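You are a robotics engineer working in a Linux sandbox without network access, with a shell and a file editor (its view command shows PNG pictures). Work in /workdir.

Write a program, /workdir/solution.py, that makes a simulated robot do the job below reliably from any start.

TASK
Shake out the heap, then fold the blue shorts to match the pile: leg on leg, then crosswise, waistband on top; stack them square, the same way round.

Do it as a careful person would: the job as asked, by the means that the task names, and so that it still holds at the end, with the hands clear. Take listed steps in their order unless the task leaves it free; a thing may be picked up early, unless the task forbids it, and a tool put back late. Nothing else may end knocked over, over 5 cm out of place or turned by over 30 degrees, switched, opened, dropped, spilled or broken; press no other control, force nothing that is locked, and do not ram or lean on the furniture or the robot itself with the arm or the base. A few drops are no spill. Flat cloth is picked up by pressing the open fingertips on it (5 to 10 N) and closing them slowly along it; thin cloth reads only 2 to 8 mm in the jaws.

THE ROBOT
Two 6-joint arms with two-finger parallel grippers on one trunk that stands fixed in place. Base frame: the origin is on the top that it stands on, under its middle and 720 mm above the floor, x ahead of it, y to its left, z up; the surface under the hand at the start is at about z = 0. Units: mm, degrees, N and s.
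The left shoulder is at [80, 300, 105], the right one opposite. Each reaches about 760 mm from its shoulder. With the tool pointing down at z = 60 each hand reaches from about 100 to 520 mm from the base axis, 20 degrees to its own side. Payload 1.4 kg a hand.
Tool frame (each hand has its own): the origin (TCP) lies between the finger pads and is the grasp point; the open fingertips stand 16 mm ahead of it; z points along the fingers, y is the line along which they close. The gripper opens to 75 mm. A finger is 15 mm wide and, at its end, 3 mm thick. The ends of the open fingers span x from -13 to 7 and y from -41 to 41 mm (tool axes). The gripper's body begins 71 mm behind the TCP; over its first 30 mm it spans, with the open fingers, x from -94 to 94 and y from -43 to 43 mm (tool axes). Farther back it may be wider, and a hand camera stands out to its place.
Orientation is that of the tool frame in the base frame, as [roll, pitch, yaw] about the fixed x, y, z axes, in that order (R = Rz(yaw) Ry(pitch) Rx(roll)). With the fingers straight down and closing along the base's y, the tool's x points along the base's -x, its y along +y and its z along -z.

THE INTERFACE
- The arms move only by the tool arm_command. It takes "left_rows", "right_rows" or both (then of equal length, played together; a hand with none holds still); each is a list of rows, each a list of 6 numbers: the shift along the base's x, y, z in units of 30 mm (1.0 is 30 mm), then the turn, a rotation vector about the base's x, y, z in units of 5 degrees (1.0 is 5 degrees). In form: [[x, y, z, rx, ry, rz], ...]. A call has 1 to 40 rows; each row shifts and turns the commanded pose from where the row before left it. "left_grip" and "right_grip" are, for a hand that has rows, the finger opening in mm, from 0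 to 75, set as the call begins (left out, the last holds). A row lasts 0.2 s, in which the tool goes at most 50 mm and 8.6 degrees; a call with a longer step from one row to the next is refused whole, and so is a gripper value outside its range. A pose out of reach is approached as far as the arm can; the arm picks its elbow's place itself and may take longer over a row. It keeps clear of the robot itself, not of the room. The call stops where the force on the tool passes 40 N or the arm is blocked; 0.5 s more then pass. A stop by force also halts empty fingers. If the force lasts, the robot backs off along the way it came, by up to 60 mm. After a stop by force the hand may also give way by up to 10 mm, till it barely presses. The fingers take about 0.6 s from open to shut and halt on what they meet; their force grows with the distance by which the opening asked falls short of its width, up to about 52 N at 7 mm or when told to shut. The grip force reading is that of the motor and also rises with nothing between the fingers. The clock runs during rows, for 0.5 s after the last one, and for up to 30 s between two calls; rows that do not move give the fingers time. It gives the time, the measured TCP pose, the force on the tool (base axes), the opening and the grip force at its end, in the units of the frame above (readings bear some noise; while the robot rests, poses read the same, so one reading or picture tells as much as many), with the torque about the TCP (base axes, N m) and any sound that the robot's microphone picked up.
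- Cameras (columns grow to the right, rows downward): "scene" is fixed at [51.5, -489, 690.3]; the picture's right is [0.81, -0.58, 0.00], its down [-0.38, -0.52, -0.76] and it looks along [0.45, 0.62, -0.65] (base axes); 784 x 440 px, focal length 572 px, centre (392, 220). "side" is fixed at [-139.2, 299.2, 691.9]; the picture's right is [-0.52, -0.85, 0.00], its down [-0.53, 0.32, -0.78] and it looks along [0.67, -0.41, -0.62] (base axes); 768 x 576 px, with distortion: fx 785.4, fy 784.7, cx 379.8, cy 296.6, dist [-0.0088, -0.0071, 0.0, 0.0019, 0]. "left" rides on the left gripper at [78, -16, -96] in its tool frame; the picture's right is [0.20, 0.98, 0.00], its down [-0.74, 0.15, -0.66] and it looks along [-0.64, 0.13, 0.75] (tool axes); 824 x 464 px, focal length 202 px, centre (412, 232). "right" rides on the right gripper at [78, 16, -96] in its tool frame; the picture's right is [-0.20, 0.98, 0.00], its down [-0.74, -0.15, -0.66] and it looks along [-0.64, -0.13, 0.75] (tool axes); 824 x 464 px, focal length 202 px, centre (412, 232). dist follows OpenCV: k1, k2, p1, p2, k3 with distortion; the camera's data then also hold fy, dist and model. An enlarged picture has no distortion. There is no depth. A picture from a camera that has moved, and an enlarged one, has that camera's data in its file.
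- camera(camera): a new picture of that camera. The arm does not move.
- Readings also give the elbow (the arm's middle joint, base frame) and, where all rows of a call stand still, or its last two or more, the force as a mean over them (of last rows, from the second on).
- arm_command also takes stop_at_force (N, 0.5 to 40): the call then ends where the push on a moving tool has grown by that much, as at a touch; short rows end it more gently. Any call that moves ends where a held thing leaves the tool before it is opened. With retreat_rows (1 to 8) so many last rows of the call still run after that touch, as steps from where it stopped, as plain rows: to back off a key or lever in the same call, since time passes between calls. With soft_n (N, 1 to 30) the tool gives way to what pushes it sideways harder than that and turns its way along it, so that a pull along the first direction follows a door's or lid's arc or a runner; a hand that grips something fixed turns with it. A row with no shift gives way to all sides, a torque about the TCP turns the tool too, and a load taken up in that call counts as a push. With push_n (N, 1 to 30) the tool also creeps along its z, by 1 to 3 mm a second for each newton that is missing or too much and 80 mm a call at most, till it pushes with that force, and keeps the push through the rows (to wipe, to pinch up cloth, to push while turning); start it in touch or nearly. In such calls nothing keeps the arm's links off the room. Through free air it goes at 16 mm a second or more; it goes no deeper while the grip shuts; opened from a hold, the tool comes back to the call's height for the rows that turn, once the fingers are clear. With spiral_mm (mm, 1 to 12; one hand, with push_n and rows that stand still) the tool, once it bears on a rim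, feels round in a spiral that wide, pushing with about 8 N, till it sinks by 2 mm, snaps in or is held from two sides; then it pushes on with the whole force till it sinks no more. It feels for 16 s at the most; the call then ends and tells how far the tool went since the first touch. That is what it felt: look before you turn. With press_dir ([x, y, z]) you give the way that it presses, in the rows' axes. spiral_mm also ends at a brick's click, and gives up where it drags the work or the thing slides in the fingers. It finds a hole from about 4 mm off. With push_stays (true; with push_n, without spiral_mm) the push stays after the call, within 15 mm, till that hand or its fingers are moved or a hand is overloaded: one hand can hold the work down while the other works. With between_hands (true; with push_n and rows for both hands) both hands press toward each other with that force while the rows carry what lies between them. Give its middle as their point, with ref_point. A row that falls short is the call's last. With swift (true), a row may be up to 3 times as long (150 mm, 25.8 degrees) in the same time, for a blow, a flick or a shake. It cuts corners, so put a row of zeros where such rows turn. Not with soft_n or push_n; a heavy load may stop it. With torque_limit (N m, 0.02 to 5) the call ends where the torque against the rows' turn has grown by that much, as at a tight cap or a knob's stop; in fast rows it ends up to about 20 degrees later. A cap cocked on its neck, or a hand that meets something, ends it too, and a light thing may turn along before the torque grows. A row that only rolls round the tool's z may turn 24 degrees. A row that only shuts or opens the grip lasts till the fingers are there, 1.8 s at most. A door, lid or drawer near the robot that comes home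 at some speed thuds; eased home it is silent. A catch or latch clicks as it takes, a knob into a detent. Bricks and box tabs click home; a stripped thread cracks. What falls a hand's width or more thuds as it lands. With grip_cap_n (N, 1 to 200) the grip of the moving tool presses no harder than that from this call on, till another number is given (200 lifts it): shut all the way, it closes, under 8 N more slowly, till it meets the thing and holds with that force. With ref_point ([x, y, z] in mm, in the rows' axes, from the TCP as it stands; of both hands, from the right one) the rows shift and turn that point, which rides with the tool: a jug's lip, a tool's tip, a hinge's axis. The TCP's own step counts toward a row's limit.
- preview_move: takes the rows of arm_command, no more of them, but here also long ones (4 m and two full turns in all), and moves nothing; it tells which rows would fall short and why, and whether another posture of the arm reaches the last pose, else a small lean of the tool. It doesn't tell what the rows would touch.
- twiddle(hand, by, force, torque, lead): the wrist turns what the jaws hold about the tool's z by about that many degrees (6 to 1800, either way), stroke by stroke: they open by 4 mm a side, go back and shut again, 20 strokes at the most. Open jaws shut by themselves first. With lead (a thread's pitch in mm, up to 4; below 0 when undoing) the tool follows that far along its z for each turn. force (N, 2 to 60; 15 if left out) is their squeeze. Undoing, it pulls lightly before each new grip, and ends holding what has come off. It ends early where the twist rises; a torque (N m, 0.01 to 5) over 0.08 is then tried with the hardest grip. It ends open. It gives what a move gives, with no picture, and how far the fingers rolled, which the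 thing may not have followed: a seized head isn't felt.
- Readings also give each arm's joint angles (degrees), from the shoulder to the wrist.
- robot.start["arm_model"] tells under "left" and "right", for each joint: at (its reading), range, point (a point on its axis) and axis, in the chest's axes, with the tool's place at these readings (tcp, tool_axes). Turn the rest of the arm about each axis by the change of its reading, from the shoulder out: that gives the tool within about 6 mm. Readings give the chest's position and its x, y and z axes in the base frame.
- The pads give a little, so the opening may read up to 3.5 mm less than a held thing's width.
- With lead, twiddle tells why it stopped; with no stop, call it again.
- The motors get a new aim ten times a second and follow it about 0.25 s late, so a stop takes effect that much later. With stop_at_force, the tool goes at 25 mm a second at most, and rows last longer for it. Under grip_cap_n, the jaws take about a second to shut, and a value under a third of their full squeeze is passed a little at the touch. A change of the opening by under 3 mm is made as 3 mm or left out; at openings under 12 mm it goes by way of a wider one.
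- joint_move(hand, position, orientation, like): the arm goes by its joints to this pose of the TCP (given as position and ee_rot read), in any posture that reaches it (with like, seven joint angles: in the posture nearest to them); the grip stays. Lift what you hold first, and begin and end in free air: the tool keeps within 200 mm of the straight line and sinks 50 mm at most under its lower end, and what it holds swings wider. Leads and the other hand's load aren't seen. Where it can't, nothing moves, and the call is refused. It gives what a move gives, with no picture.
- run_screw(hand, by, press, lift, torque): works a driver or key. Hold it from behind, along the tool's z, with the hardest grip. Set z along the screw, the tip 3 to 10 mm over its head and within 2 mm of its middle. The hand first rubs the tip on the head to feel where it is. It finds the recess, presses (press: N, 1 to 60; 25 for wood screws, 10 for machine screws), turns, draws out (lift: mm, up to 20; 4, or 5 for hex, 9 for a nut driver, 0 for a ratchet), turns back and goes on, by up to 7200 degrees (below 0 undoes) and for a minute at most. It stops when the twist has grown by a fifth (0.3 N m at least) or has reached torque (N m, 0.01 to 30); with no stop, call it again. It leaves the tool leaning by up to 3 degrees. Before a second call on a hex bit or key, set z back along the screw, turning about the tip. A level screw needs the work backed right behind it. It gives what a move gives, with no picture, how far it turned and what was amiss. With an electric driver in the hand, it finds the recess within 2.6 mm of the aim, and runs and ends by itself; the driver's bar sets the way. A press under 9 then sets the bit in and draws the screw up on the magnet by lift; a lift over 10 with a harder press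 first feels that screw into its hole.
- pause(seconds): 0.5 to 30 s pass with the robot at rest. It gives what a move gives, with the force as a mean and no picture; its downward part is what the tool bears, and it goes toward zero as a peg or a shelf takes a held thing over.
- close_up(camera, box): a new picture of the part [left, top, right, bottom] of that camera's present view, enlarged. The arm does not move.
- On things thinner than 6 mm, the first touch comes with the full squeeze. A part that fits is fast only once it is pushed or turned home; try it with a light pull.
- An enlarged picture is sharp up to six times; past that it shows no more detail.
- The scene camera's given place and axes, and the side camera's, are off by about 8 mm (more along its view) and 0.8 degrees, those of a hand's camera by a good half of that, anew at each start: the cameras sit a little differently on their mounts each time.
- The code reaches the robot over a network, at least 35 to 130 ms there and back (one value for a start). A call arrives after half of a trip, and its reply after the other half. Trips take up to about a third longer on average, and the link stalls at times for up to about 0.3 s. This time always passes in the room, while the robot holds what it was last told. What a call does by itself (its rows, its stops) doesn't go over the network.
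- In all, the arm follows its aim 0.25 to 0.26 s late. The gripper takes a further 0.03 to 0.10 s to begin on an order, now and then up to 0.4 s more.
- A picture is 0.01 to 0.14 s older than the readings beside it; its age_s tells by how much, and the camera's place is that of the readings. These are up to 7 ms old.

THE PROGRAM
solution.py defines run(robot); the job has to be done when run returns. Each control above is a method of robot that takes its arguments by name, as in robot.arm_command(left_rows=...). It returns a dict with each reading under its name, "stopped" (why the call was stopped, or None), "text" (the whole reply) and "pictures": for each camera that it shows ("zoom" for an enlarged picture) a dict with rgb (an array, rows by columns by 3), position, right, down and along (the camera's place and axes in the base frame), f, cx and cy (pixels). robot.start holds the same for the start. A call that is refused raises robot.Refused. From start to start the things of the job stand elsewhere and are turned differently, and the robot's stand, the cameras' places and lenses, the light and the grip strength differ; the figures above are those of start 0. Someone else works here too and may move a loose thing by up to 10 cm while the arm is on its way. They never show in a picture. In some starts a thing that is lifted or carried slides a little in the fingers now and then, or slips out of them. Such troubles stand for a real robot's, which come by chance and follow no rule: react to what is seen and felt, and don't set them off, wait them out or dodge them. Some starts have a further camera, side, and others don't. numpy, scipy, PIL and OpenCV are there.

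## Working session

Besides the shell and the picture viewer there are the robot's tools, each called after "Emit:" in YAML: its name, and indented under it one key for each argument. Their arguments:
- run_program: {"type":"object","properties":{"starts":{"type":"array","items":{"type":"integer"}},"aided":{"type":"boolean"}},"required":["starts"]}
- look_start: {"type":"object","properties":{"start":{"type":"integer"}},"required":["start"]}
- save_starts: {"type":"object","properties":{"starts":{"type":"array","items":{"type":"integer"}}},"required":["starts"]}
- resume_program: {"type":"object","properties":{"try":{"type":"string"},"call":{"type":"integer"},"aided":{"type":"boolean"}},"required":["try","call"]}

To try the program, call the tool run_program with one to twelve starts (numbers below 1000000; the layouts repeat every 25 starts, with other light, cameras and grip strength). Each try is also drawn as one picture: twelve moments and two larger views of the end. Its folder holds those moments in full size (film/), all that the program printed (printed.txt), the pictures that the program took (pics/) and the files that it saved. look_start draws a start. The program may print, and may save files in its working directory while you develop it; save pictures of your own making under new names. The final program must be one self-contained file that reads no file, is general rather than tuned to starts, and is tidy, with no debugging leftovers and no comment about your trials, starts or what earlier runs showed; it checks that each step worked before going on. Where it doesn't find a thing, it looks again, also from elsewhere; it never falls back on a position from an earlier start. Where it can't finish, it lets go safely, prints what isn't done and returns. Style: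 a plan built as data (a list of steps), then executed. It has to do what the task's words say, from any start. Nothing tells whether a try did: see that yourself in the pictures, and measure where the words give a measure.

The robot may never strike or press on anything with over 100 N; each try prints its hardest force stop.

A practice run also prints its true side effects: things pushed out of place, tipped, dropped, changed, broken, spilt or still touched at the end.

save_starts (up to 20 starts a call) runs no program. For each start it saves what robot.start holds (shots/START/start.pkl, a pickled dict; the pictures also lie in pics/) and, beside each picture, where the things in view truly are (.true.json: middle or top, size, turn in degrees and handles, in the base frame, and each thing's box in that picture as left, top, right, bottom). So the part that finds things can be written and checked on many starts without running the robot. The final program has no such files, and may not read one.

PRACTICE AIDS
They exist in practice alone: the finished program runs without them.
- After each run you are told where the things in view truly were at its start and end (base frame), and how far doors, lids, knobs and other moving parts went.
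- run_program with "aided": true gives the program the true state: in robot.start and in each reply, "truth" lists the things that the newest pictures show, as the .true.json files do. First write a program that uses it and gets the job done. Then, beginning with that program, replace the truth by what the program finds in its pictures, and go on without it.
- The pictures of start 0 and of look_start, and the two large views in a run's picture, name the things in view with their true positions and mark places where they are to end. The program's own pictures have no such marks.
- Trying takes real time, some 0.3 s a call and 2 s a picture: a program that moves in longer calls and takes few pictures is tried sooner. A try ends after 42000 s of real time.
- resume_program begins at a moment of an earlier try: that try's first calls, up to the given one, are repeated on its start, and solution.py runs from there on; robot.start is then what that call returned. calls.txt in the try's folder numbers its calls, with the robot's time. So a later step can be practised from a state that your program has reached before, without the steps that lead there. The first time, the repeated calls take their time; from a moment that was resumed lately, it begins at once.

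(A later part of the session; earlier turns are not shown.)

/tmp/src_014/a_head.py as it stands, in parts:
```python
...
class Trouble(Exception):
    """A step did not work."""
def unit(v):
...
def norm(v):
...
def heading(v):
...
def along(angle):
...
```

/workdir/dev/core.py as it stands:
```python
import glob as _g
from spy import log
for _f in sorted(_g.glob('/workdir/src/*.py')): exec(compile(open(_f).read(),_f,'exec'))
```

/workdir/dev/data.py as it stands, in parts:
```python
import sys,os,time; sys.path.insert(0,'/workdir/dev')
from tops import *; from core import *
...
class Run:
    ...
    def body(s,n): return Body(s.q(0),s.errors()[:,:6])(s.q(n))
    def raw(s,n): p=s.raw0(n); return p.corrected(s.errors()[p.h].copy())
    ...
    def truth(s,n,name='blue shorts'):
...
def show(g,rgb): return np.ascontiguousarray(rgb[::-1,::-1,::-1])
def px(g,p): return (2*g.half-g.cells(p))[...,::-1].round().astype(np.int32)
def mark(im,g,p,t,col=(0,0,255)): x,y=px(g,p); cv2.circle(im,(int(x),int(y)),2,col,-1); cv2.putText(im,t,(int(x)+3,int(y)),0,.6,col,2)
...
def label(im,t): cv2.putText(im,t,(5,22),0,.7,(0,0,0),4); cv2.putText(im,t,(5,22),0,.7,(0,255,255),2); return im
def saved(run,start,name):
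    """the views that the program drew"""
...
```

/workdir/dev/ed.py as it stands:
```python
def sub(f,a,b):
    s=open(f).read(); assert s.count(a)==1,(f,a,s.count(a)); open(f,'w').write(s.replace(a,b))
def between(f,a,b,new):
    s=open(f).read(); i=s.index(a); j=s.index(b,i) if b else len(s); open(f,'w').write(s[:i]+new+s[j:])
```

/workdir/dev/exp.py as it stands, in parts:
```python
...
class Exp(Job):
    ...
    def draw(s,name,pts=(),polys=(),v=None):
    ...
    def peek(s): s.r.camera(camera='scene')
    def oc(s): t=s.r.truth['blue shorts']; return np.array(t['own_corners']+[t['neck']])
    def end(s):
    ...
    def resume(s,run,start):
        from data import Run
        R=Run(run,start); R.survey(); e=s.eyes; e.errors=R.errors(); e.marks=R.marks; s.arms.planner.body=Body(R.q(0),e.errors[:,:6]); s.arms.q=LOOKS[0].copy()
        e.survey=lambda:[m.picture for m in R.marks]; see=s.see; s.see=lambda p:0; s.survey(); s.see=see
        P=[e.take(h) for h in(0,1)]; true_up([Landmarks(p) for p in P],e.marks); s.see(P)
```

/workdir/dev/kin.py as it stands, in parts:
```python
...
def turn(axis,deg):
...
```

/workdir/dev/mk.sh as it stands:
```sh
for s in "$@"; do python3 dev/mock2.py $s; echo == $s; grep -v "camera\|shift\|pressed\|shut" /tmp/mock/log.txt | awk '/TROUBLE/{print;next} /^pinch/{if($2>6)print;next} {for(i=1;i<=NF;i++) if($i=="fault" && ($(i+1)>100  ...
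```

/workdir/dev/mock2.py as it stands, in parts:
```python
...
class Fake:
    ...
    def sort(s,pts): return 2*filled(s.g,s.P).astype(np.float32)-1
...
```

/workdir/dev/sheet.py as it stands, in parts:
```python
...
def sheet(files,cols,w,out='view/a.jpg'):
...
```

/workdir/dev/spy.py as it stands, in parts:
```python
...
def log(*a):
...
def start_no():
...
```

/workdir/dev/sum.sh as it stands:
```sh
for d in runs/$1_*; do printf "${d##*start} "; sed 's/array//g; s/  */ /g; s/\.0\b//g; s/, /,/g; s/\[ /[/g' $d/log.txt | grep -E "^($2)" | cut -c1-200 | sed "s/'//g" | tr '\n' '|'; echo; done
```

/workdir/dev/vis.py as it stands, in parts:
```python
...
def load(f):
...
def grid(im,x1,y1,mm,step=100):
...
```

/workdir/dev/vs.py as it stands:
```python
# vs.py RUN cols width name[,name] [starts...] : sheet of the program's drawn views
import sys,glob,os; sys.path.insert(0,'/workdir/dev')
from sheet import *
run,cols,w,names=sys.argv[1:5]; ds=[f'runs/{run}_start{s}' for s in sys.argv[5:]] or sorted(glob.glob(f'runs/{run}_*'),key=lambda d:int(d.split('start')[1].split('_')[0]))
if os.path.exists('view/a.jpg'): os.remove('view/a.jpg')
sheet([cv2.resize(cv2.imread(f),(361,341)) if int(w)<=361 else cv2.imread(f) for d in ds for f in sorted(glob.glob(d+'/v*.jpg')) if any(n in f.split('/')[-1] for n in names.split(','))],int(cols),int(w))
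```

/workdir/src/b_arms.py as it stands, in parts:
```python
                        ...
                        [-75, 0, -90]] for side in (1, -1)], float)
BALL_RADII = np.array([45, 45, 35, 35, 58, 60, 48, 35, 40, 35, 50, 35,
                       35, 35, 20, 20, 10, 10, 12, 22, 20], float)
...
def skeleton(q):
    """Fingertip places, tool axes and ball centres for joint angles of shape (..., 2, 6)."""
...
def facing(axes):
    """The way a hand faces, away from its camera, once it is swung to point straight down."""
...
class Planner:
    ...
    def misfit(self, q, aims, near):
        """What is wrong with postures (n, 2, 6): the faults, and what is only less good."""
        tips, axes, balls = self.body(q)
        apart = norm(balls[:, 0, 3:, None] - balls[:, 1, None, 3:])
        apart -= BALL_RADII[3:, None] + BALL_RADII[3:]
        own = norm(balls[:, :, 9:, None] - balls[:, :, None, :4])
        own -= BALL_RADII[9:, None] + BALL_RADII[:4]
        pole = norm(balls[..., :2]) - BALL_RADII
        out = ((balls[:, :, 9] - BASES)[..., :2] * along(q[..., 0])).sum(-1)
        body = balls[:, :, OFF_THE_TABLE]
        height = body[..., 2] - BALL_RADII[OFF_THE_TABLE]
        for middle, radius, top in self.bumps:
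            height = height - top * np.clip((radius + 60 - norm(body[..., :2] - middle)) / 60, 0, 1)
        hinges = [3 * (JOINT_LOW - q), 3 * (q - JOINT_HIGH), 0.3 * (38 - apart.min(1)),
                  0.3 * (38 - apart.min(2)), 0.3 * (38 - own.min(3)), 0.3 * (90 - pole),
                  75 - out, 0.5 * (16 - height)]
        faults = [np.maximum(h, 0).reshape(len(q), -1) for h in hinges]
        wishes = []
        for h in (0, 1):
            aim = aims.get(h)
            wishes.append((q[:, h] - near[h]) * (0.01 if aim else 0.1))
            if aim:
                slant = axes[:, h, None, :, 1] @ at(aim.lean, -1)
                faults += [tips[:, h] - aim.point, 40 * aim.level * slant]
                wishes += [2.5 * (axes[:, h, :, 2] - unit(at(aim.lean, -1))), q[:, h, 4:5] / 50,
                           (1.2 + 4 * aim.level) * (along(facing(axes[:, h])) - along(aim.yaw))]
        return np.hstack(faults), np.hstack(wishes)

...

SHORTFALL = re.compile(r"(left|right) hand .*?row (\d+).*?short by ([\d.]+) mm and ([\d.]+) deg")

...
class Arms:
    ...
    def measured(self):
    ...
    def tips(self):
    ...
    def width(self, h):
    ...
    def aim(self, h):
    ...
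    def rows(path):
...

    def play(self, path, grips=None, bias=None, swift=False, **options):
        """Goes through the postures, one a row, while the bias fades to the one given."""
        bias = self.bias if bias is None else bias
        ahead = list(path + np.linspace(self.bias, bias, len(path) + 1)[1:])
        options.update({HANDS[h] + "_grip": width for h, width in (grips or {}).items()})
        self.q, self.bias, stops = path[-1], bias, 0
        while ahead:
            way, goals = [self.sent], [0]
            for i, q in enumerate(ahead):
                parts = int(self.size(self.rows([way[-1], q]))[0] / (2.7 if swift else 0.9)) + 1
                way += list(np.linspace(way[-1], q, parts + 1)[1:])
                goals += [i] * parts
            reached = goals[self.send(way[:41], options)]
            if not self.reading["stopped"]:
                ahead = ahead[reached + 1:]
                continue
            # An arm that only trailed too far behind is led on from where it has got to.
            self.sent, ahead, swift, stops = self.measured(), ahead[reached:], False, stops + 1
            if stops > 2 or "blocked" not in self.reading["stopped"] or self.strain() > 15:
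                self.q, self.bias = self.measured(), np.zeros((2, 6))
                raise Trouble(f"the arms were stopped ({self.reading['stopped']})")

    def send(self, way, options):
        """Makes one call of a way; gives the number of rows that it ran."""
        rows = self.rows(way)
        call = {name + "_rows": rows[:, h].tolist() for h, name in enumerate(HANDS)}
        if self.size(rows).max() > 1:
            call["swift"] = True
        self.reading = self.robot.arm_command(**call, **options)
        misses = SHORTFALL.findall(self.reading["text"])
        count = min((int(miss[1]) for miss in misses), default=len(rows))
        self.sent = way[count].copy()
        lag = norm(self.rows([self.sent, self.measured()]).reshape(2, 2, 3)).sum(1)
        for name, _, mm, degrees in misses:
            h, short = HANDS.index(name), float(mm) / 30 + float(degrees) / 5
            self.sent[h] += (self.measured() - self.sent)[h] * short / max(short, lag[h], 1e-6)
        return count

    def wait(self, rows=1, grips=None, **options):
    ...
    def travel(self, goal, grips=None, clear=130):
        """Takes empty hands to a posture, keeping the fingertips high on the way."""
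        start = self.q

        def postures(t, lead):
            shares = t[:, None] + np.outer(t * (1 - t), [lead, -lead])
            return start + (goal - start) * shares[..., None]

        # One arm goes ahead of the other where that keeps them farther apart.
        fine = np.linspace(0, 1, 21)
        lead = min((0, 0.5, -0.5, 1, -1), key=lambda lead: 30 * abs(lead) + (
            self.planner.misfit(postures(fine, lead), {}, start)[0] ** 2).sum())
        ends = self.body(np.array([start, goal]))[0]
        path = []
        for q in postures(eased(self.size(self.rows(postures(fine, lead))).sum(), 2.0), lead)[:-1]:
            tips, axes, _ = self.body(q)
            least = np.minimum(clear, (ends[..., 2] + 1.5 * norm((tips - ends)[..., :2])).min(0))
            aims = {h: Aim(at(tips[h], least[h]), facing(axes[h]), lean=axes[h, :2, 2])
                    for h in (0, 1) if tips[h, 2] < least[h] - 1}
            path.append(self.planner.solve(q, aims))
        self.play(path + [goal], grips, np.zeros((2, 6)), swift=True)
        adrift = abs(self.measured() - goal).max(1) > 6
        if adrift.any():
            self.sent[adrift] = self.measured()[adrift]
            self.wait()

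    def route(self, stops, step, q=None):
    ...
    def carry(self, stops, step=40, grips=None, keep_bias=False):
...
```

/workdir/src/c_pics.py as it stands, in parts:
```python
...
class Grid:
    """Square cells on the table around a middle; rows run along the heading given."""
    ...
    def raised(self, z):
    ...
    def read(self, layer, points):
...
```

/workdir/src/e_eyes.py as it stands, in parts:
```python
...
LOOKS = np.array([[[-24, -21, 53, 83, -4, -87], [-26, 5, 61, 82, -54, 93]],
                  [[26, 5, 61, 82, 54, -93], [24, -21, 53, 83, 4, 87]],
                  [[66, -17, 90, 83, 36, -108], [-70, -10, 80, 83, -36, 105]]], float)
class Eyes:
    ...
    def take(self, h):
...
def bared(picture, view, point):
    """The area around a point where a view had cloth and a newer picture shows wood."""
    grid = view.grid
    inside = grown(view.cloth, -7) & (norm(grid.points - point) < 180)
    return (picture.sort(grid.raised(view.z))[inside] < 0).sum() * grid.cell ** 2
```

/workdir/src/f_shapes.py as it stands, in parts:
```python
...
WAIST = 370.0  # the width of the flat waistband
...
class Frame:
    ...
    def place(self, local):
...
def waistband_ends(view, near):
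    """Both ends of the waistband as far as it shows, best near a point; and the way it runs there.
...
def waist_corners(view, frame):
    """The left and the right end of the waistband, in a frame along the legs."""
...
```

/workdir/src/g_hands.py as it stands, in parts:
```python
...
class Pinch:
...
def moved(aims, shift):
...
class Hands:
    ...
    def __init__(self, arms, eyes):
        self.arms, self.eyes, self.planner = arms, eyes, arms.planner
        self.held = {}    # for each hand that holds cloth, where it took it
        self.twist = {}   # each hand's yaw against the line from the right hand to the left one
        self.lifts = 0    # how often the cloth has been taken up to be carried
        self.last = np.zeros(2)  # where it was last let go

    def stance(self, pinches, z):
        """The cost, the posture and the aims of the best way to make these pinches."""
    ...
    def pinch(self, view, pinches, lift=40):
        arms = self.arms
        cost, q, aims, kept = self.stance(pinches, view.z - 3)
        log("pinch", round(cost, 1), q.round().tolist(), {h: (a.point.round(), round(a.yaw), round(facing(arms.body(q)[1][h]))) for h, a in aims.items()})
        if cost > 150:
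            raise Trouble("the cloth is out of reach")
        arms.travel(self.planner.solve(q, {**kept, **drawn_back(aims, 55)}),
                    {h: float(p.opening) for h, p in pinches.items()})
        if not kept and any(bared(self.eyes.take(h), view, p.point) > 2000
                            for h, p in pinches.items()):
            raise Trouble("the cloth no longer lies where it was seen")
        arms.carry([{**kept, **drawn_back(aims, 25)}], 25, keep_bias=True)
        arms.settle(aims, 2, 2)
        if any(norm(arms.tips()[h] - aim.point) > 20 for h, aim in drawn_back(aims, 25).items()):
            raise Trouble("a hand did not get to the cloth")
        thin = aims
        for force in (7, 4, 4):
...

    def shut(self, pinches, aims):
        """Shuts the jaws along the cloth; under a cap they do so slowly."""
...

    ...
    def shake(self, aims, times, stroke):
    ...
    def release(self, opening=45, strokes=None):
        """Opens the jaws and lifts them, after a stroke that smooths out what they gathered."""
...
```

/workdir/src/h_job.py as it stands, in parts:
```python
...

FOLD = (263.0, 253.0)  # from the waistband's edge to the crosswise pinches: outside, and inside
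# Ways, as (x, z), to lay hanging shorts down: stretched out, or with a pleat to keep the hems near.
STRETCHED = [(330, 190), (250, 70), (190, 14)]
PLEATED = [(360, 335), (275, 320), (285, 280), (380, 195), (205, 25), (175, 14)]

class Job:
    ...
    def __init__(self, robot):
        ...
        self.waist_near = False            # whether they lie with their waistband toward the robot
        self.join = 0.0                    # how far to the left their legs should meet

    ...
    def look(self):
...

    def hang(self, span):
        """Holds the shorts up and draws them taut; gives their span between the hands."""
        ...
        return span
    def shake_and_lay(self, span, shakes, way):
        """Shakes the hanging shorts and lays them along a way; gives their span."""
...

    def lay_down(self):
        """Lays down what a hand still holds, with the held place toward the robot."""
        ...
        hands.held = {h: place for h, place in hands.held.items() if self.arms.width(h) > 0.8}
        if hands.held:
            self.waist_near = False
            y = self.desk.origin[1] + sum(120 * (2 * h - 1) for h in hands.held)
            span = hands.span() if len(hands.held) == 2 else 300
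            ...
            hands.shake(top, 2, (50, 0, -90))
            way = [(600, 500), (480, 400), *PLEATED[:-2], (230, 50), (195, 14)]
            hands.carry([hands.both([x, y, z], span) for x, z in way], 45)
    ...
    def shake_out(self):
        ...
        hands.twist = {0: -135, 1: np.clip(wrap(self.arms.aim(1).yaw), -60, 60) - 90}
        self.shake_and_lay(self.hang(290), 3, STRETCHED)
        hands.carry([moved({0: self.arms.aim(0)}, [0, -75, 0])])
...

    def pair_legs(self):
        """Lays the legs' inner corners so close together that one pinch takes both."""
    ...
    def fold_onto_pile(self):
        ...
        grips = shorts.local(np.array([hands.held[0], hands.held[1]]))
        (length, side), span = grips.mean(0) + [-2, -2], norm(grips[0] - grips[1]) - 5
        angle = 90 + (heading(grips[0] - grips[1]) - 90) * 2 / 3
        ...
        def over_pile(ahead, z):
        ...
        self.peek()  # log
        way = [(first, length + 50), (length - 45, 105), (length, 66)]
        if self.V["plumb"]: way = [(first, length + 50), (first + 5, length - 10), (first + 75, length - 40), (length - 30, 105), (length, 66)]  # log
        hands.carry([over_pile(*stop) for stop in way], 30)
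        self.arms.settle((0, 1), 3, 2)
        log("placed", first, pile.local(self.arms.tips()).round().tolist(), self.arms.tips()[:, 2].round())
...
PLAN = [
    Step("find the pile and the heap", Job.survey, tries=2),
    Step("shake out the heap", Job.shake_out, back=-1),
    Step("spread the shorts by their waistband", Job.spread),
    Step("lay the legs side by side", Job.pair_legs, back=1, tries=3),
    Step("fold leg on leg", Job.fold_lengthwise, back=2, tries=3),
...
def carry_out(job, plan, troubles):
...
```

View /workdir/view/a.jpg

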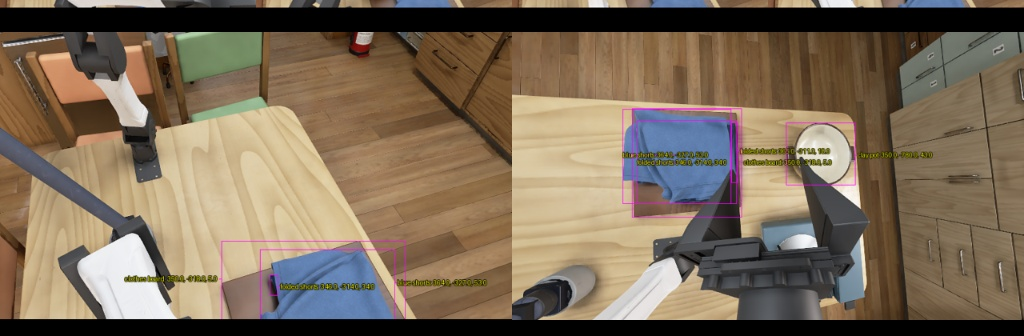

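```bash
cd /workdir && cat > dev/m2.py <<'E'
from data import *; import re
for run in sys.argv[1:]:
  for d in sorted(glob.glob(f'/workdir/runs/{run}_*')):
    R=Run(run,int(d.split('start')[1])); n=0
    for l in open(d+'/log.txt'):
        if l[0]=='#': n=int(l.split()[0][1:])
        if l.startswith('span 290'):
            f=lambda k,c=2,h=0:(np.array(R.truth(k)['own_corners'][c])-R.body(k)[0][h]).round().astype(int).tolist()
            print(R.start,l.split()[2],f(n),f(n+1),f(n+2),'hem1',f(n,1),'yaw',facing(R.body(n)[1])[0].round(),'w',R.C[n][3]['left_grip_width']); break
E
python3 dev/m2.py 020 024 | sed 's/, /,/g'
```

```text
175 245 [23,40,-22] [26,57,-8] [17,57,-5] hem1 [-25,10,-435] yaw -59.0 w 4.7
176 197 [22,15,-45] [49,16,-16] [49,40,-3] hem1 [-5,-184,-253] yaw -89.0 w 4.3
177 251 [51,-8,-17] [51,7,-30] [32,25,-47] hem1 [-25,-8,-413] yaw -74.0 w 5.9
180 246 [46,23,-21] [46,51,-5] [30,52,7] hem1 [-50,-25,-439] yaw -81.0 w 4.6
183 246 [21,50,-9] [35,59,-12] [4,69,-4] hem1 [-22,-52,-430] yaw -55.0 w 4.6
184 245 [36,38,12] [22,60,2] [-3,64,-2] hem1 [31,-5,-448] yaw -83.0 w 4.3
187 248 [30,48,-7] [41,51,-7] [-4,67,-4] hem1 [-47,-51,-429] yaw -59.0 w 4.3
190 248 [46,27,-2] [39,53,-8] [15,67,-5] hem1 [-48,-55,-431] yaw -77.0 w 4.3
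192 252 [39,32,14] [46,50,-9] [38,51,-8] hem1 [45,-4,-447] yaw -83.0 w 4.6
194 239 [53,24,-5] [23,61,-10] [11,66,-4] hem1 [30,-5,-449] yaw -78.0 w 4.9
195 242 [49,31,-1] [37,55,-11] [26,57,-8] hem1 [40,8,-443] yaw -72.0 w 4.5
196 240 [44,6,-31] [41,54,-8] [42,47,-5] hem1 [4,36,-430] yaw -84.0 w 4.9
200 243 [40,30,-6] [21,57,-13] [14,56,-8] hem1 [-15,5,-437] yaw -73.0 w 4.5
202 252 [52,-10,-23] [50,43,-1] [43,39,6] hem1 [-35,-19,-422] yaw -79.0 w 6.0
203 246 [43,36,-8] [37,48,-13] [7,63,11] hem1 [-2,-30,-438] yaw -71.0 w 4.6
204 242 [45,28,-1] [32,60,-12] [15,66,-7] hem1 [-6,17,-436] yaw -78.0 w 4.3
206 255 [39,32,-6] [5,16,-18] [-4,26,-16] hem1 [-61,-48,-437] yaw -78.0 w 4.9
207 255 [16,52,-3] [28,61,-10] [9,68,-4] hem1 [22,-50,-436] yaw -68.0 w 4.2
210 242 [44,33,-23] [35,57,-5] [7,65,1] hem1 [-9,-53,-449] yaw -79.0 w 4.1
211 241 [49,27,-6] [31,23,-16] [12,32,-15] hem1 [-53,-51,-446] yaw -84.0 w 4.4
214 258 [39,30,-15] [48,47,-9] [32,57,-5] hem1 [17,-59,-446] yaw -76.0 w 5.8
218 247 [46,25,-25] [2,59,-6] [7,60,-6] hem1 [-44,48,-434] yaw -69.0 w 4.5
223 243 [49,22,-8] [46,48,-12] [23,62,-2] hem1 [8,-48,-444] yaw -83.0 w 4.7
```

```bash
cd /workdir && cat > dev/t.py <<'E'
from ed import *
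A='src/b_arms.py'; G='src/g_hands.py'; H='src/h_job.py'; F='src/f_shapes.py'; Y='src/e_eyes.py'
sub(A,"""        apart = norm(balls[:, 0, 3:, None] - balls[:, 1, None, 3:])
""","""        # The robot guards itself by the readings, so the arms are kept clear by those too.
        both = np.array([balls, skeleton(q)[2]])
        apart = norm(both[:, :, 0, 3:, None] - both[:, :, 1, None, 3:]).min(0)
""")
sub(A,"own = norm(balls[:, :, 9:, None] - balls[:, :, None, :4])","own = norm(both[..., 9:, None, :] - both[..., None, :4, :]).min(0)")
sub(A,"pole = norm(balls[..., :2]) - BALL_RADII","pole = norm(both[..., :2]).min(0) - BALL_RADII")
sub(A,"35, 40, 35, 50, 35,","35, 40, 35, 54, 35,")
sub(A,"""        adrift = abs(self.measured() - goal).max(1) > 6
        if adrift.any():
            self.sent[adrift] = self.measured()[adrift]
            self.wait()
""","""        if self.lag().max() > ADRIFT:
            self.wait()
            adrift = self.lag() > ADRIFT
            self.sent[adrift] = self.measured()[adrift]
            self.wait()
""")
sub(A,"""        lag = norm(self.rows([self.sent, self.measured()]).reshape(2, 2, 3)).sum(1)
""","")
sub(A,"max(short, lag[h], 1e-6)","max(short, self.lag()[h])")
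sub(A,"""    def play(self""",'''    def lag(self):
        """How far each hand is from its command, as a row's shift plus its turn."""
        return norm(self.rows([self.sent, self.measured()]).reshape(2, 2, 3)).sum(1) + 1e-6

    def play(self''')
sub(A,"SHORTFALL = re","ADRIFT = 1.7  # a free hand at rest with more lag than this has a command other than reckoned\nSHORTFALL = re")
sub(Y,"""    return (picture.sort(grid.raised(view.z))[inside] < 0).sum() * grid.cell ** 2
""","""    cv2.fillPoly(picture.clear, [GRIPPER_OUTLINE], 0)
    return (picture.sort(grid.raised(view.z))[inside] < 0).sum() * grid.cell ** 2
""")
sub(G,"""        if not kept and any(bared(self.eyes.take(h), view, p.point) > 2000
                            for h, p in pinches.items()):
            raise Trouble("the cloth no longer lies where it was seen")
""","""        if not kept:
            self.check_place(view, pinches)
""")
sub(G,"""    def shut(self""",'''    def check_place(self, view, pinches):
        """Sees from close by that the cloth has not moved, unless a second look has shown that."""
        doubted, self.doubted = self.doubted, False
        if (view.cloth ^ doubted).sum() > 0.06 * view.cloth.sum():
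            if any(bared(self.eyes.take(h), view, p.point) > 1200 for h, p in pinches.items()):
                self.doubted = view.cloth
                raise Trouble("the cloth no longer lies where it was seen")

    def shut(self''')
sub(G,"""        self.last = np.zeros(2)  # where it was last let go
""","""        self.last = np.zeros(2)  # where it was last let go
        self.doubted = False     # the cells that it covered before it seemed to have moved
""")
sub(H,"""        if hands.held:
            self.waist_near = False
""","""        if any(tips[h, 2] > 70 for h in hands.held):
            self.waist_near = False
""")
sub('dev/exp.py',"s.arms.q=LOOKS[0].copy()","s.arms.q=LOOKS[0].copy(); s.arms.sent=LOOKS[0].copy()")
E
python3 dev/t.py; cat > dev/m2.py <<'E'
from data import *
# how bared answers for true and for shifted cloth
for s in (200,204,211,218):
  for name in ('heap','first','MI','half'):
    for v in saved('024',s,name)[:1]:
        ks=[k for k in v.R.shots if k>v.n+1][:2]; ks=[k for k in ks if k-ks[0]<2]; P=[v.R.raw(k) for k in ks]; c=v.cloth; o=[]
        for d in [(0,0)]+[tuple((r*along(a)/2).astype(int)) for r in (30,60) for a in (0,90,180,270)]:
            v.cloth=np.roll(c,d,(0,1)); o.append(int(max(bared(p,v,v.R.body(ks[0])[0][p.h,:2]) for p in P)))
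        print(s,name,o)
E
python3 dev/m2.py
cat > solution.py <<'E'
import sys; sys.path.insert(0,'/workdir/dev')
from exp import *
def run(robot):
    j=Exp(robot); j.resume('024',start_no()); H=j.hands; h=0
    ends=waist_corners(j.view,j.desk); short=WAIST-norm(ends[0]-ends[1]); inward=unit(ends[1-h]-ends[h]); p=ends[h]+inward*(short/2+30)+[18,0]; j.draw('a',[*ends,p]); log('short',short)
    H.pinch(j.view,{h:Pinch(p,heading(inward),45)})
    a=j.arms.aim(h); top={h:replace(a,point=at(a.point[:2]+[20,0]+10*inward,135))}
    H.carry([top]); log('oc',j.oc()[2:]); H.shake(top,2,(0,0,-40)); log('oc',j.oc()[2:])
    H.carry([{h:replace(a,point=at(a.point[:2]+k*inward,z))} for k,z in((20,90),(short-20,14))],30); log('oc',j.oc()[2:])
    H.release(); j.look(); j.draw('b',waist_corners(j.view,j.desk))
E
```

```text
200 heap [0, 0, 1712, 1060, 0, 0, 5316, 6304, 0]
200 first [0, 56, 3536, 536, 2308, 60, 8208, 3188, 6176]
200 MI [0, 1528, 824, 3412, 1100, 5220, 1180, 6892, 1396]
200 half [28, 620, 0, 5972, 56, 3812, 328, 11396, 624]
204 heap [0, 0, 1256, 1196, 0, 0, 4688, 7192, 28]
204 first [0, 0, 2296, 392, 1776, 0, 8344, 2472, 5520]
211 heap [0, 0, 1104, 2228, 248, 0, 3284, 8572, 1684]
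211 first [0, 0, 3104, 592, 2584, 0, 7444, 3012, 6788]
211 MI [0, 856, 820, 3764, 800, 3844, 920, 7848, 912]
211 half [0, 992, 28, 5092, 0, 5432, 1016, 10504, 300]
218 heap [0, 0, 1596, 996, 0, 0, 4204, 6472, 4]
218 first [0, 0, 2356, 376, 2464, 0, 6640, 2944, 6688]
218 MI [0, 948, 1404, 4048, 1584, 6808, 1780, 7728, 1716]
218 half [0, 1964, 192, 6180, 52, 5988, 1460, 12344, 396]
```

Emit:
resume_program:
  try: "024_start206"
  call: 66
  aided: true

```text
start 206: the program ran to its end; ended at 149 s after 23 calls; force stops 0; side effects: none; picture: runs/025_start206/film.png
truly, at the start (base frame, mm): blue shorts middle [399.0, 113.0, 34.0], its own corners (two of the hem, then the upper outer ends) [[440.0, 91.0, 1.0], [467.0, 218.0, 1.0], [367.0, 246.0, 5.0], [301.0, 111.0, 2.0]], the middle of its top edge [401.0, 191.0, 1.0], 18% lying open; folded shorts middle [441.0, -354.0, 34.0], turned 97.0 degrees; folded shorts middle [459.0, -355.0, 18.0], turned 94.0 degrees; clothes board middle [446.0, -358.0, 5.0], turned 96.0 degrees
truly, at the end (base frame, mm): blue shorts middle [322.0, 63.0, 14.0], its own corners (two of the hem, then the upper outer ends) [[510.0, -159.0, 14.0], [416.0, 185.0, 4.0], [152.0, 146.0, 9.0], [154.0, -2.0, 8.0]], the middle of its top edge [173.0, 41.0, 11.0], 49% lying open; folded shorts middle [441.0, -354.0, 34.0], turned 97.0 degrees; folded shorts middle [459.0, -355.0, 18.0], turned 94.0 degrees; clothes board middle [446.0, -358.0, 5.0], turned 96.0 degrees
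```

```bash
cd /workdir; sh dev/sum.sh 025 "short|oc|TRY"; grep -A2 "^oc" runs/025*/log.txt | tr -d '\n'; python3 dev/vs.py 025 2 361 _a,_b
```

```text
206 short 86.40250968844066|TRY 7 {0: (1.5,45,7.8,([5.3,-1.6,2.7]))}|oc [[161. 174. 93.]|oc [[166. 182. 87.]|oc [[153. 145. 12.]|
oc [[161. 174.  93.] [157.  -5.  14.] [191.  90. 124.]]--oc [[166. 182.  87.] [154.  -1.  12.] [192.  92. 117.]]--oc [[153. 145.  12.] [154.  -1.   8.] [172.  41.  14.]]
```

View /workdir/view/a.jpg

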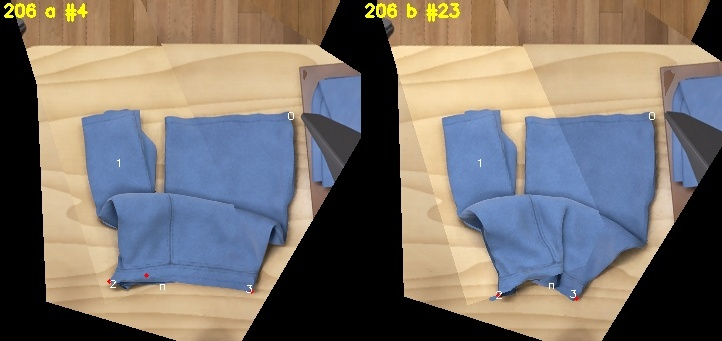

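```bash
cd /workdir && cat > solution.py <<'E'
import sys; sys.path.insert(0,'/workdir/dev')
from exp import *
def run(robot):
    j=Exp(robot); j.resume('024',start_no()); H=j.hands; h=0
    ends=waist_corners(j.view,j.desk); short=WAIST-norm(ends[0]-ends[1]); inward=unit(ends[1-h]-ends[h]); p=ends[h]+inward*(short+10)+[6,0]; j.draw('a',[*ends,p]); log('short',short)
    H.pinch(j.view,{0:Pinch(p,heading(inward),40),1:Pinch(ends[1]+[10,8],-90,40)})
    L=lambda:log('oc',j.oc()[2:].tolist(),j.arms.tips()[0].round(),norm(j.oc()[2]-j.oc()[4]).round())
    span=j.hang(H.span()+70); L(); y=j.desk.origin[1]
    H.shake(H.both([400,y,560],span),3,(50,0,-90)); L(); j.peek(); taut=H.span()
    H.carry([H.both([x,y+dy,z],taut+12) for x,dy,z in[(620,0,470),(480,20,380),(330,40,190),(250,30,110),(190,-80,14)]],45); L()
    H.release(); j.look(); j.draw('b',waist_corners(j.view,j.desk)); L()
E
```

```text
(no output)
```

Emit:
resume_program:
  try: "024_start206"
  call: 66
  aided: true

```text
start 206: the program ran to its end; ended at 154 s after 25 calls; force stops 0; side effects: none; picture: runs/026_start206/film.png
truly, at the start (base frame, mm): blue shorts middle [399.0, 113.0, 34.0], its own corners (two of the hem, then the upper outer ends) [[440.0, 91.0, 1.0], [467.0, 218.0, 1.0], [367.0, 246.0, 5.0], [301.0, 111.0, 2.0]], the middle of its top edge [401.0, 191.0, 1.0], 18% lying open; folded shorts middle [441.0, -354.0, 34.0], turned 97.0 degrees; folded shorts middle [459.0, -355.0, 18.0], turned 94.0 degrees; clothes board middle [446.0, -358.0, 5.0], turned 96.0 degrees
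truly, at the end (base frame, mm): blue shorts middle [397.0, 62.0, 13.0], its own corners (two of the hem, then the upper outer ends) [[613.0, -128.0, 15.0], [538.0, 185.0, 1.0], [232.0, 155.0, 1.0], [189.0, -103.0, 14.0]], the middle of its top edge [255.0, -12.0, 4.0], 61% lying open; folded shorts middle [441.0, -354.0, 34.0], turned 97.0 degrees; folded shorts middle [459.0, -355.0, 18.0], turned 94.0 degrees; clothes board middle [446.0, -358.0, 5.0], turned 96.0 degrees
```

```bash
cd /workdir; sh dev/sum.sh 026 "short|oc|TRY"; python3 dev/vs.py 026 2 361 _a,_b
```

```text
206 short 86.39152988607225|TRY 7 {0: (1.5,40,2.9,([7.2,-1.1,5.4])),1: (1.5,40,2.9,([10.6,0.4,6.1]))}|oc [[336,121,409],[377,-28,536],[318,15,360]] [398. 157. 536.] 118|oc [[324,142,425],[385,-21,543],[290,32,388]] [404. 163. 546.] 121|oc [[232,155,1],[198,-103,20],[255,-12,2]] [193. 76. 23.] 169|oc [[232,155,1],[189,-103,14],[255,-12,4]] [268. 169. 481.] 169|
```

View /workdir/view/a.jpg

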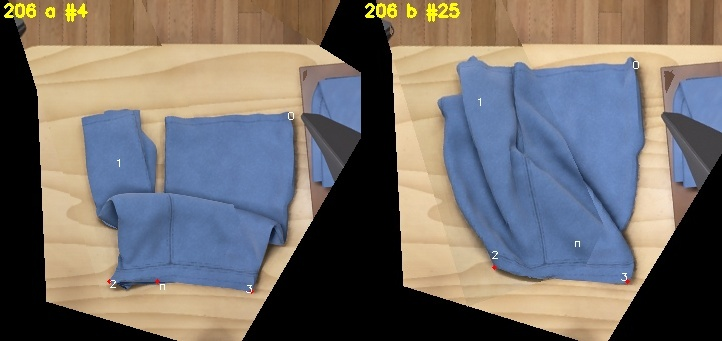

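```bash
cd /workdir && cat > dev/t.py <<'E'
from ed import *
A='src/b_arms.py'; G='src/g_hands.py'; H='src/h_job.py'; F='src/f_shapes.py'; Y='src/e_eyes.py'
between(H,"    def hang(self","    def lay_down",'''    def hang(self, span, shakes):
        """Holds the shorts up, draws them taut and shakes them; gives the span that it took."""
        hands, y = self.hands, self.desk.origin[1]
        hands.carry([hands.both([330, self.arms.tips()[:, 1].mean(), 300],
                                (hands.span() + span) / 2), hands.both([400, y, 560], span)], 60)
        while hands.span() > span - 25 and span < 560:
            span += 40
            hands.carry([hands.both([400, y, 560], span)])
        hands.shake(hands.both([400, y, 560], span), shakes, (50, 0, -90))
        self.taut, self.fuller = hands.span(), int(self.arms.width(1) > self.arms.width(0))
        log("span", round(span), round(self.taut))
        return span

    def lay(self, way, aslant=0):
        """Lays the hanging shorts along a way, moving to the right by twice aslant as they land."""
        y = self.desk.origin[1]
        self.hands.carry([
            self.hands.both([x, y + aslant * np.interp(z, (14, 190, 470), (-1, 1, 0)), z],
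                            self.taut + 12) for x, z in [(620, 470), (480, 380), *way]], 45)

    def lay_end_out(self):
        """Lays the shorts down so that the waistband's end trails out of the fuller hand."""
        side = 1 - 2 * self.fuller
        self.lay(STRETCHED, 45 * side)
        self.hands.carry([moved({self.fuller: self.arms.aim(self.fuller)}, [0, -60 * side, 0])])
        self.hands.release()
        self.waist_near = True
        self.look()

''')
between(H,"        self.shake_and_lay(self.hang(290)","    def pair_legs",'''        self.hang(290, 3)
        self.fuller = 0
        self.lay_end_out()

    def spread(self):
        hands = self.hands
        if self.waist_near:
            tips = waist_corners(self.view, self.desk)
            band = tips[1 - self.fuller] - tips[self.fuller]
            if self.taut < SHORT and norm(band) < self.taut + 25:
                # An end that has stayed bunched falls open if the waistband is held beside it.
                tips[self.fuller] += unit(band) * min(110, WAIST - norm(band), norm(band) - 130)
            ends = [(tip, -90) for tip in tips]
        else:
            ends = waistband_ends(self.view, hands.last)
        self.draw("first", [e[0] for e in ends])  # log
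        hands.pinch(self.view, {h: Pinch(Frame(tip, way).place([8 - 16 * h, 10]), way, 40)
                                for h, (tip, way) in enumerate(ends)})
        span = self.hang(hands.span() + 70, 3)
        if self.taut < SHORT:
            self.lay_end_out()
            raise Trouble("the hands held only a part of the waistband")
        self.lay(STRETCHED)
        self.peek()  # log
        self.hang(span, 2)
        self.lay(PLEATED)
        hands.release()
        self.waist_near, self.join = self.taut < WAIST + 15, 0.0
        self.look()
        if not self.waist_near:
            raise Trouble("the hands did not hold the waistband")

''')
sub(H,"""        self.join = 0.0                    #""","""        self.taut = WAIST                  # their span between the hands when they last hung
        self.fuller = 0                    # the hand that then held more layers
        self.join = 0.0                    #""")
sub(H,"# Ways, as (x, z)","SHORT = WAIST - 62     # with less between the hands than this, an end of the waistband is loose\n# Ways, as (x, z)")
E
python3 dev/t.py; cat > dev/sag.py <<'E'
from data import *; import re
for run in sys.argv[1:]:
  for d in sorted(glob.glob(f'/workdir/runs/{run}_*')):
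    R=Run(run,int(d.split('start')[1])); n=0
    for l in open(d+'/log.txt'):
        if l[0]=='#': n=int(l.split()[0][1:])
        if l.startswith('TRY'): m=n
        if l.startswith('span'): k,sp=n,l.split()[-1]
        if l.startswith('hems'):
            f=lambda k,c,h:(np.array(R.truth(k)['own_corners'][c])-R.body(k)[0][h]).round().astype(int).tolist(); N=lambda k:(np.array(R.truth(k)['neck'])-R.body(k)[0].mean(0)).round().astype(int).tolist()
            print(R.start,sp,'before',f(m-2,2,0)[:2],f(m-2,3,1)[:2],'hang',f(k,2,0),f(k,3,1),'n',N(k),'laid',N(k+1)[:2]); break
E
python3 dev/sag.py 020 024 | sed 's/, /,/g'
```

```text
175 345 before [-9,5] [-9,2] hang [-10,1,2] [-13,14,-3] n [-57,28,-42] laid [-10,10]
176 360 before [-5,7] [-4,-6] hang [-9,6,4] [-15,-5,-1] n [-23,-8,-8] laid [-8,-12]
177 338 before [-10,8] [-9,3] hang [-11,7,3] [-6,11,-1] n [-57,22,-36] laid [-6,8]
180 345 before [-11,10] [-9,0] hang [0,8,3] [-18,-9,-11] n [-53,12,-31] laid [2,5]
183 345 before [-8,5] [-12,6] hang [-5,1,2] [-8,10,-3] n [-66,14,-51] laid [-8,5]
184 342 before [-8,10] [2,-3] hang [-3,-4,0] [-21,0,2] n [-11,-15,-5] laid [-11,-18]
187 366 before [-9,5] [-10,1] hang [-7,1,2] [-11,7,-1] n [-59,9,-14] laid [-12,3]
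190 346 before [-10,7] [-4,-7] hang [-2,1,2] [-5,4,-6] n [-63,11,-60] laid [6,-4]
192 347 before [-1,6] [-7,0] hang [-9,2,4] [-8,4,-1] n [-49,1,-18] laid [-6,-3]
194 333 before [-9,8] [-8,3] hang [-4,-1,1] [-11,8,-10] n [-60,13,-67] laid [2,-9]
195 333 before [-8,10] [-5,-7] hang [-5,9,8] [-4,-3,-1] n [-47,11,-26] laid [-6,3]
196 345 before [-1,7] [-7,-3] hang [-8,3,5] [-6,8,-3] n [-43,11,-27] laid [-3,2]
200 331 before [-10,7] [-5,-10] hang [-8,1,2] [-10,18,-14] n [-57,26,-76] laid [80,23]
202 350 before [-5,11] [-3,-5] hang [-9,7,7] [-10,10,-3] n [-49,19,-30] laid [31,15]
203 350 before [-4,6] [-10,0] hang [-9,0,2] [-21,-7,-11] n [-60,6,-37] laid [14,2]
207 354 before [-7,9] [-8,-1] hang [-10,1,3] [-24,-2,-11] n [-54,14,-35] laid [7,9]
210 340 before [-10,2] [8,-7] hang [-7,1,4] [-9,6,-16] n [-63,4,-60] laid [14,-11]
211 345 before [-5,-7] [-9,-1] hang [0,-5,-3] [-6,6,-3] n [-66,6,-38] laid [39,4]
214 356 before [-3,10] [-9,-1] hang [-7,5,6] [-3,4,-6] n [-28,1,-15] laid [2,-5]
216 394 before [54,-41] [89,247] hang [27,-73,-33] [31,375,-235] n [46,150,-203] laid [75,139]
218 355 before [-15,8] [-14,9] hang [-4,4,2] [-13,11,-8] n [-55,18,-49] laid [13,12]
223 348 before [-6,6] [-4,-11] hang [-5,2,2] [-2,-6,-2] n [-45,3,-30] laid [10,-7]
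```

```bash
cd /workdir && python3 - <<'E'
import sys; sys.path.insert(0,'dev')
from ed import *
sub('src/h_job.py',"(380, 195), (205, 25), (175, 14)]","(380, 195), (255, 105), (180, 62), (178, 14)]")
sub('src/h_job.py',"*PLEATED[:-2]","*PLEATED[:4]")
E
ls -d runs/*_start{13,38,22,47,113,122,138,147,163,172,188} shots/{13,22,38} 2>/dev/null; cat > dev/m.py <<'E'
from data import *; from sheet import sheet
ims=[]
for s in (13,22):
    S=pickle.load(open(f'/workdir/shots/{s}/start.pkl','rb')); g=Grid((200,-200),(750,800),2.4); im=np.zeros(g.shape+(3,),np.uint8)
    for c in ('left','right','scene','side'):
        if c not in S['pictures']: continue
        p=S['pictures'][c]; v=(g.raised(0)-p['position'])@np.array([p['right'],p['down'],p['along']]).T; uv=(np.array([p['cx'],p['cy']])+p['f']*v[...,:2]/np.maximum(v[...,2:],1)).astype(np.float32)
        w=cv2.remap(np.uint8(p['rgb']),uv,None,1); ok=w.max(-1)>(70 if c!='left' else 0); im[ok]=w[ok]
    im=show(g,im)
    for b in (*BASES,np.zeros(3)): mark(im,g,b,'')
    for b in BASES: cv2.circle(im,tuple(int(v) for v in px(g,b)),int(580/2.4),(0,255,0),1)
    for x in range(-400,1000,200):
        for y in range(-1000,700,200): cv2.drawMarker(im,tuple(int(v) for v in px(g,np.array([x,y]))),(255,255,255),0,6)
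    ims.append(label(im,str(s)))
sheet(ims,2,667)
E
python3 dev/m.py
```

```text
runs/004_start13
runs/004_start22
shots/13
shots/22
shots/38
```

View /workdir/view/a.jpg

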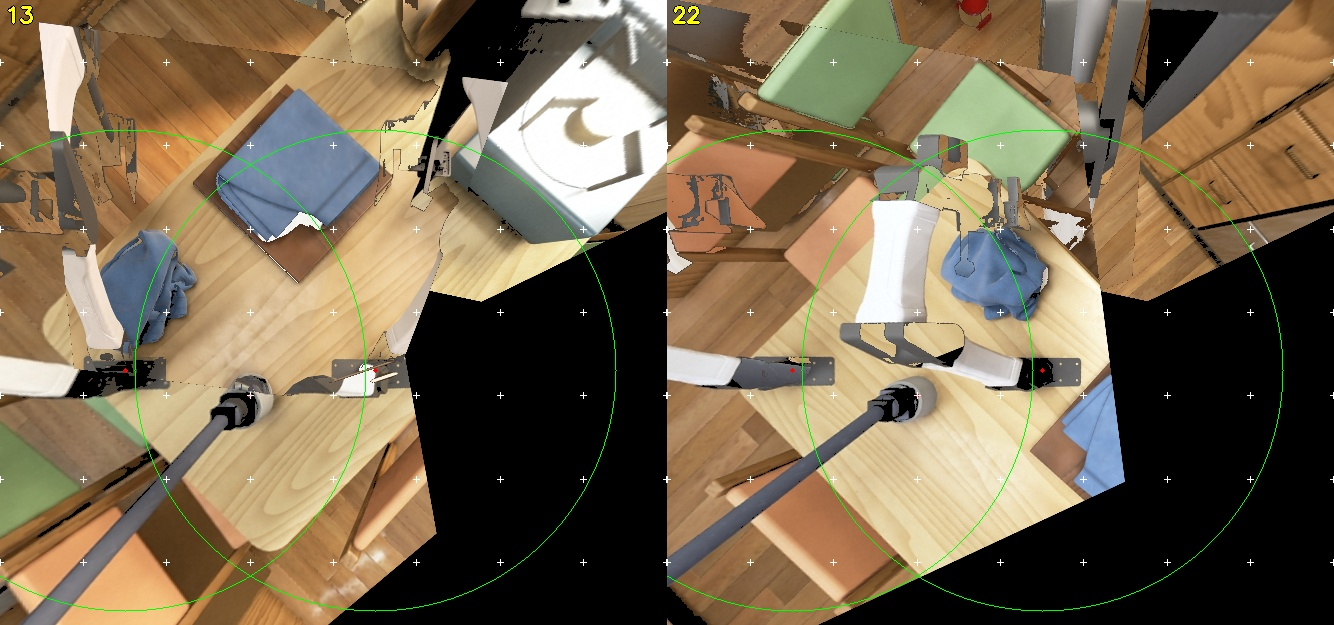

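```bash
cd /workdir && python3 - <<'E'
import sys; sys.path.insert(0,'dev')
from ed import *
H='src/h_job.py'
between(H,"        way = [(first, length + 50), (length - 45","        hands.carry([over_pile(*stop)",'''        way = [(first, length + 50), (first + 5, length - 10), (first + 75, length - 40),
               (length - 30, 105), (length, 66)]
''')
sub(H,"FOLD = (263.0, 253.0)","FOLD = (266.0, 257.0)")
sub(H,"grips.mean(0) + [-2, -2]","grips.mean(0) + [-6, 1]")
E
cat > solution.py <<'E'
import sys; sys.path.insert(0,'/workdir/dev')
from exp import *
STARTS=[201,205,208,209,212,215,217,219,221,224,227,241]
def run(robot):
    k=STARTS.index(start_no()); j=Exp(robot)
    j.V=dict(first=[-5,20][k%2]); log('VARIANT',j.V)
    carry_out(j,PLAN,(Trouble,robot.Refused))
    if 'placed' in open('log.txt').read(): j.end()
E
sh dev/mk.sh 201 208 227 241 2>&1 | cut -c1-200 | head -40
```

```text
The shorts lie folded on the pile.
== 201
pinch 7.6 [[-47.0, -24.0, 149.0, 34.0, -18.0, -40.0], [55.0, 68.0, 30.0, 52.0, 26.0, 37.0]] {0: (array([220., 169.,   0.]), 0, -4), 1: (array([453., 170.,   0.]), 0, 11)}
#68 t=132.6 real=7 cpu=0.07 10 {'swift': True, 'left_grip': 75, 'right_grip': 75} L[251. 180. 486.]  w75/0 R[ 415. -295.  408.]  w75/0 n[177 169   0]  fault 14.5 jump 31 q [[-24, -21, 53, 83, -4, -87]
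pinch 9.6 [[-24.0, 35.0, 83.0, 51.0, -4.0, -23.0], [72.0, 32.0, 90.0, 45.0, 31.0, 66.0]] {0: (array([448., 127.,   0.]), 0, 0), 1: (array([249., 101.,   0.]), 0, 3)}
The shorts lie folded on the pile.
== 208
pinch 13.7 [[-37.0, 45.0, 66.0, 49.0, -12.0, -31.0], [60.0, 11.0, 120.0, 30.0, 25.0, 51.0]] {0: (array([476.,   7.,   0.]), 0, -4), 1: (array([277., -19.,   0.]), 0, 5)}
The shorts lie folded on the pile.
== 227
pinch 6.2 [[-57.0, -14.0, 143.0, 33.0, -23.0, -52.0], [51.0, 66.0, 30.0, 61.0, 21.0, 41.0]] {0: (array([220., 125.,   0.]), 0, -2), 1: (array([453., 126.,   0.]), 0, 6)}
pinch 11.5 [[-30.0, 33.0, 88.0, 36.0, -11.0, -24.0], [67.0, 24.0, 102.0, 36.0, 29.0, 58.0]] {0: (array([474.,  83.,   0.]), 0, -3), 1: (array([275.,  57.,   0.]), 0, 4)}
The shorts lie folded on the pile.
== 241
pinch 6.8 [[-51.0, -20.0, 148.0, 34.0, -19.0, -44.0], [54.0, 67.0, 30.0, 56.0, 23.0, 38.0]] {0: (array([220., 155.,   0.]), 0, -3), 1: (array([453., 154.,   0.]), 0, 10)}
pinch 10.8 [[-24.0, 43.0, 69.0, 57.0, -4.0, -24.0], [70.0, 29.0, 97.0, 37.0, 35.0, 62.0]] {0: (array([476., 111.,   0.]), 0, 0), 1: (array([277.,  85.,   0.]), 0, 3)}
```

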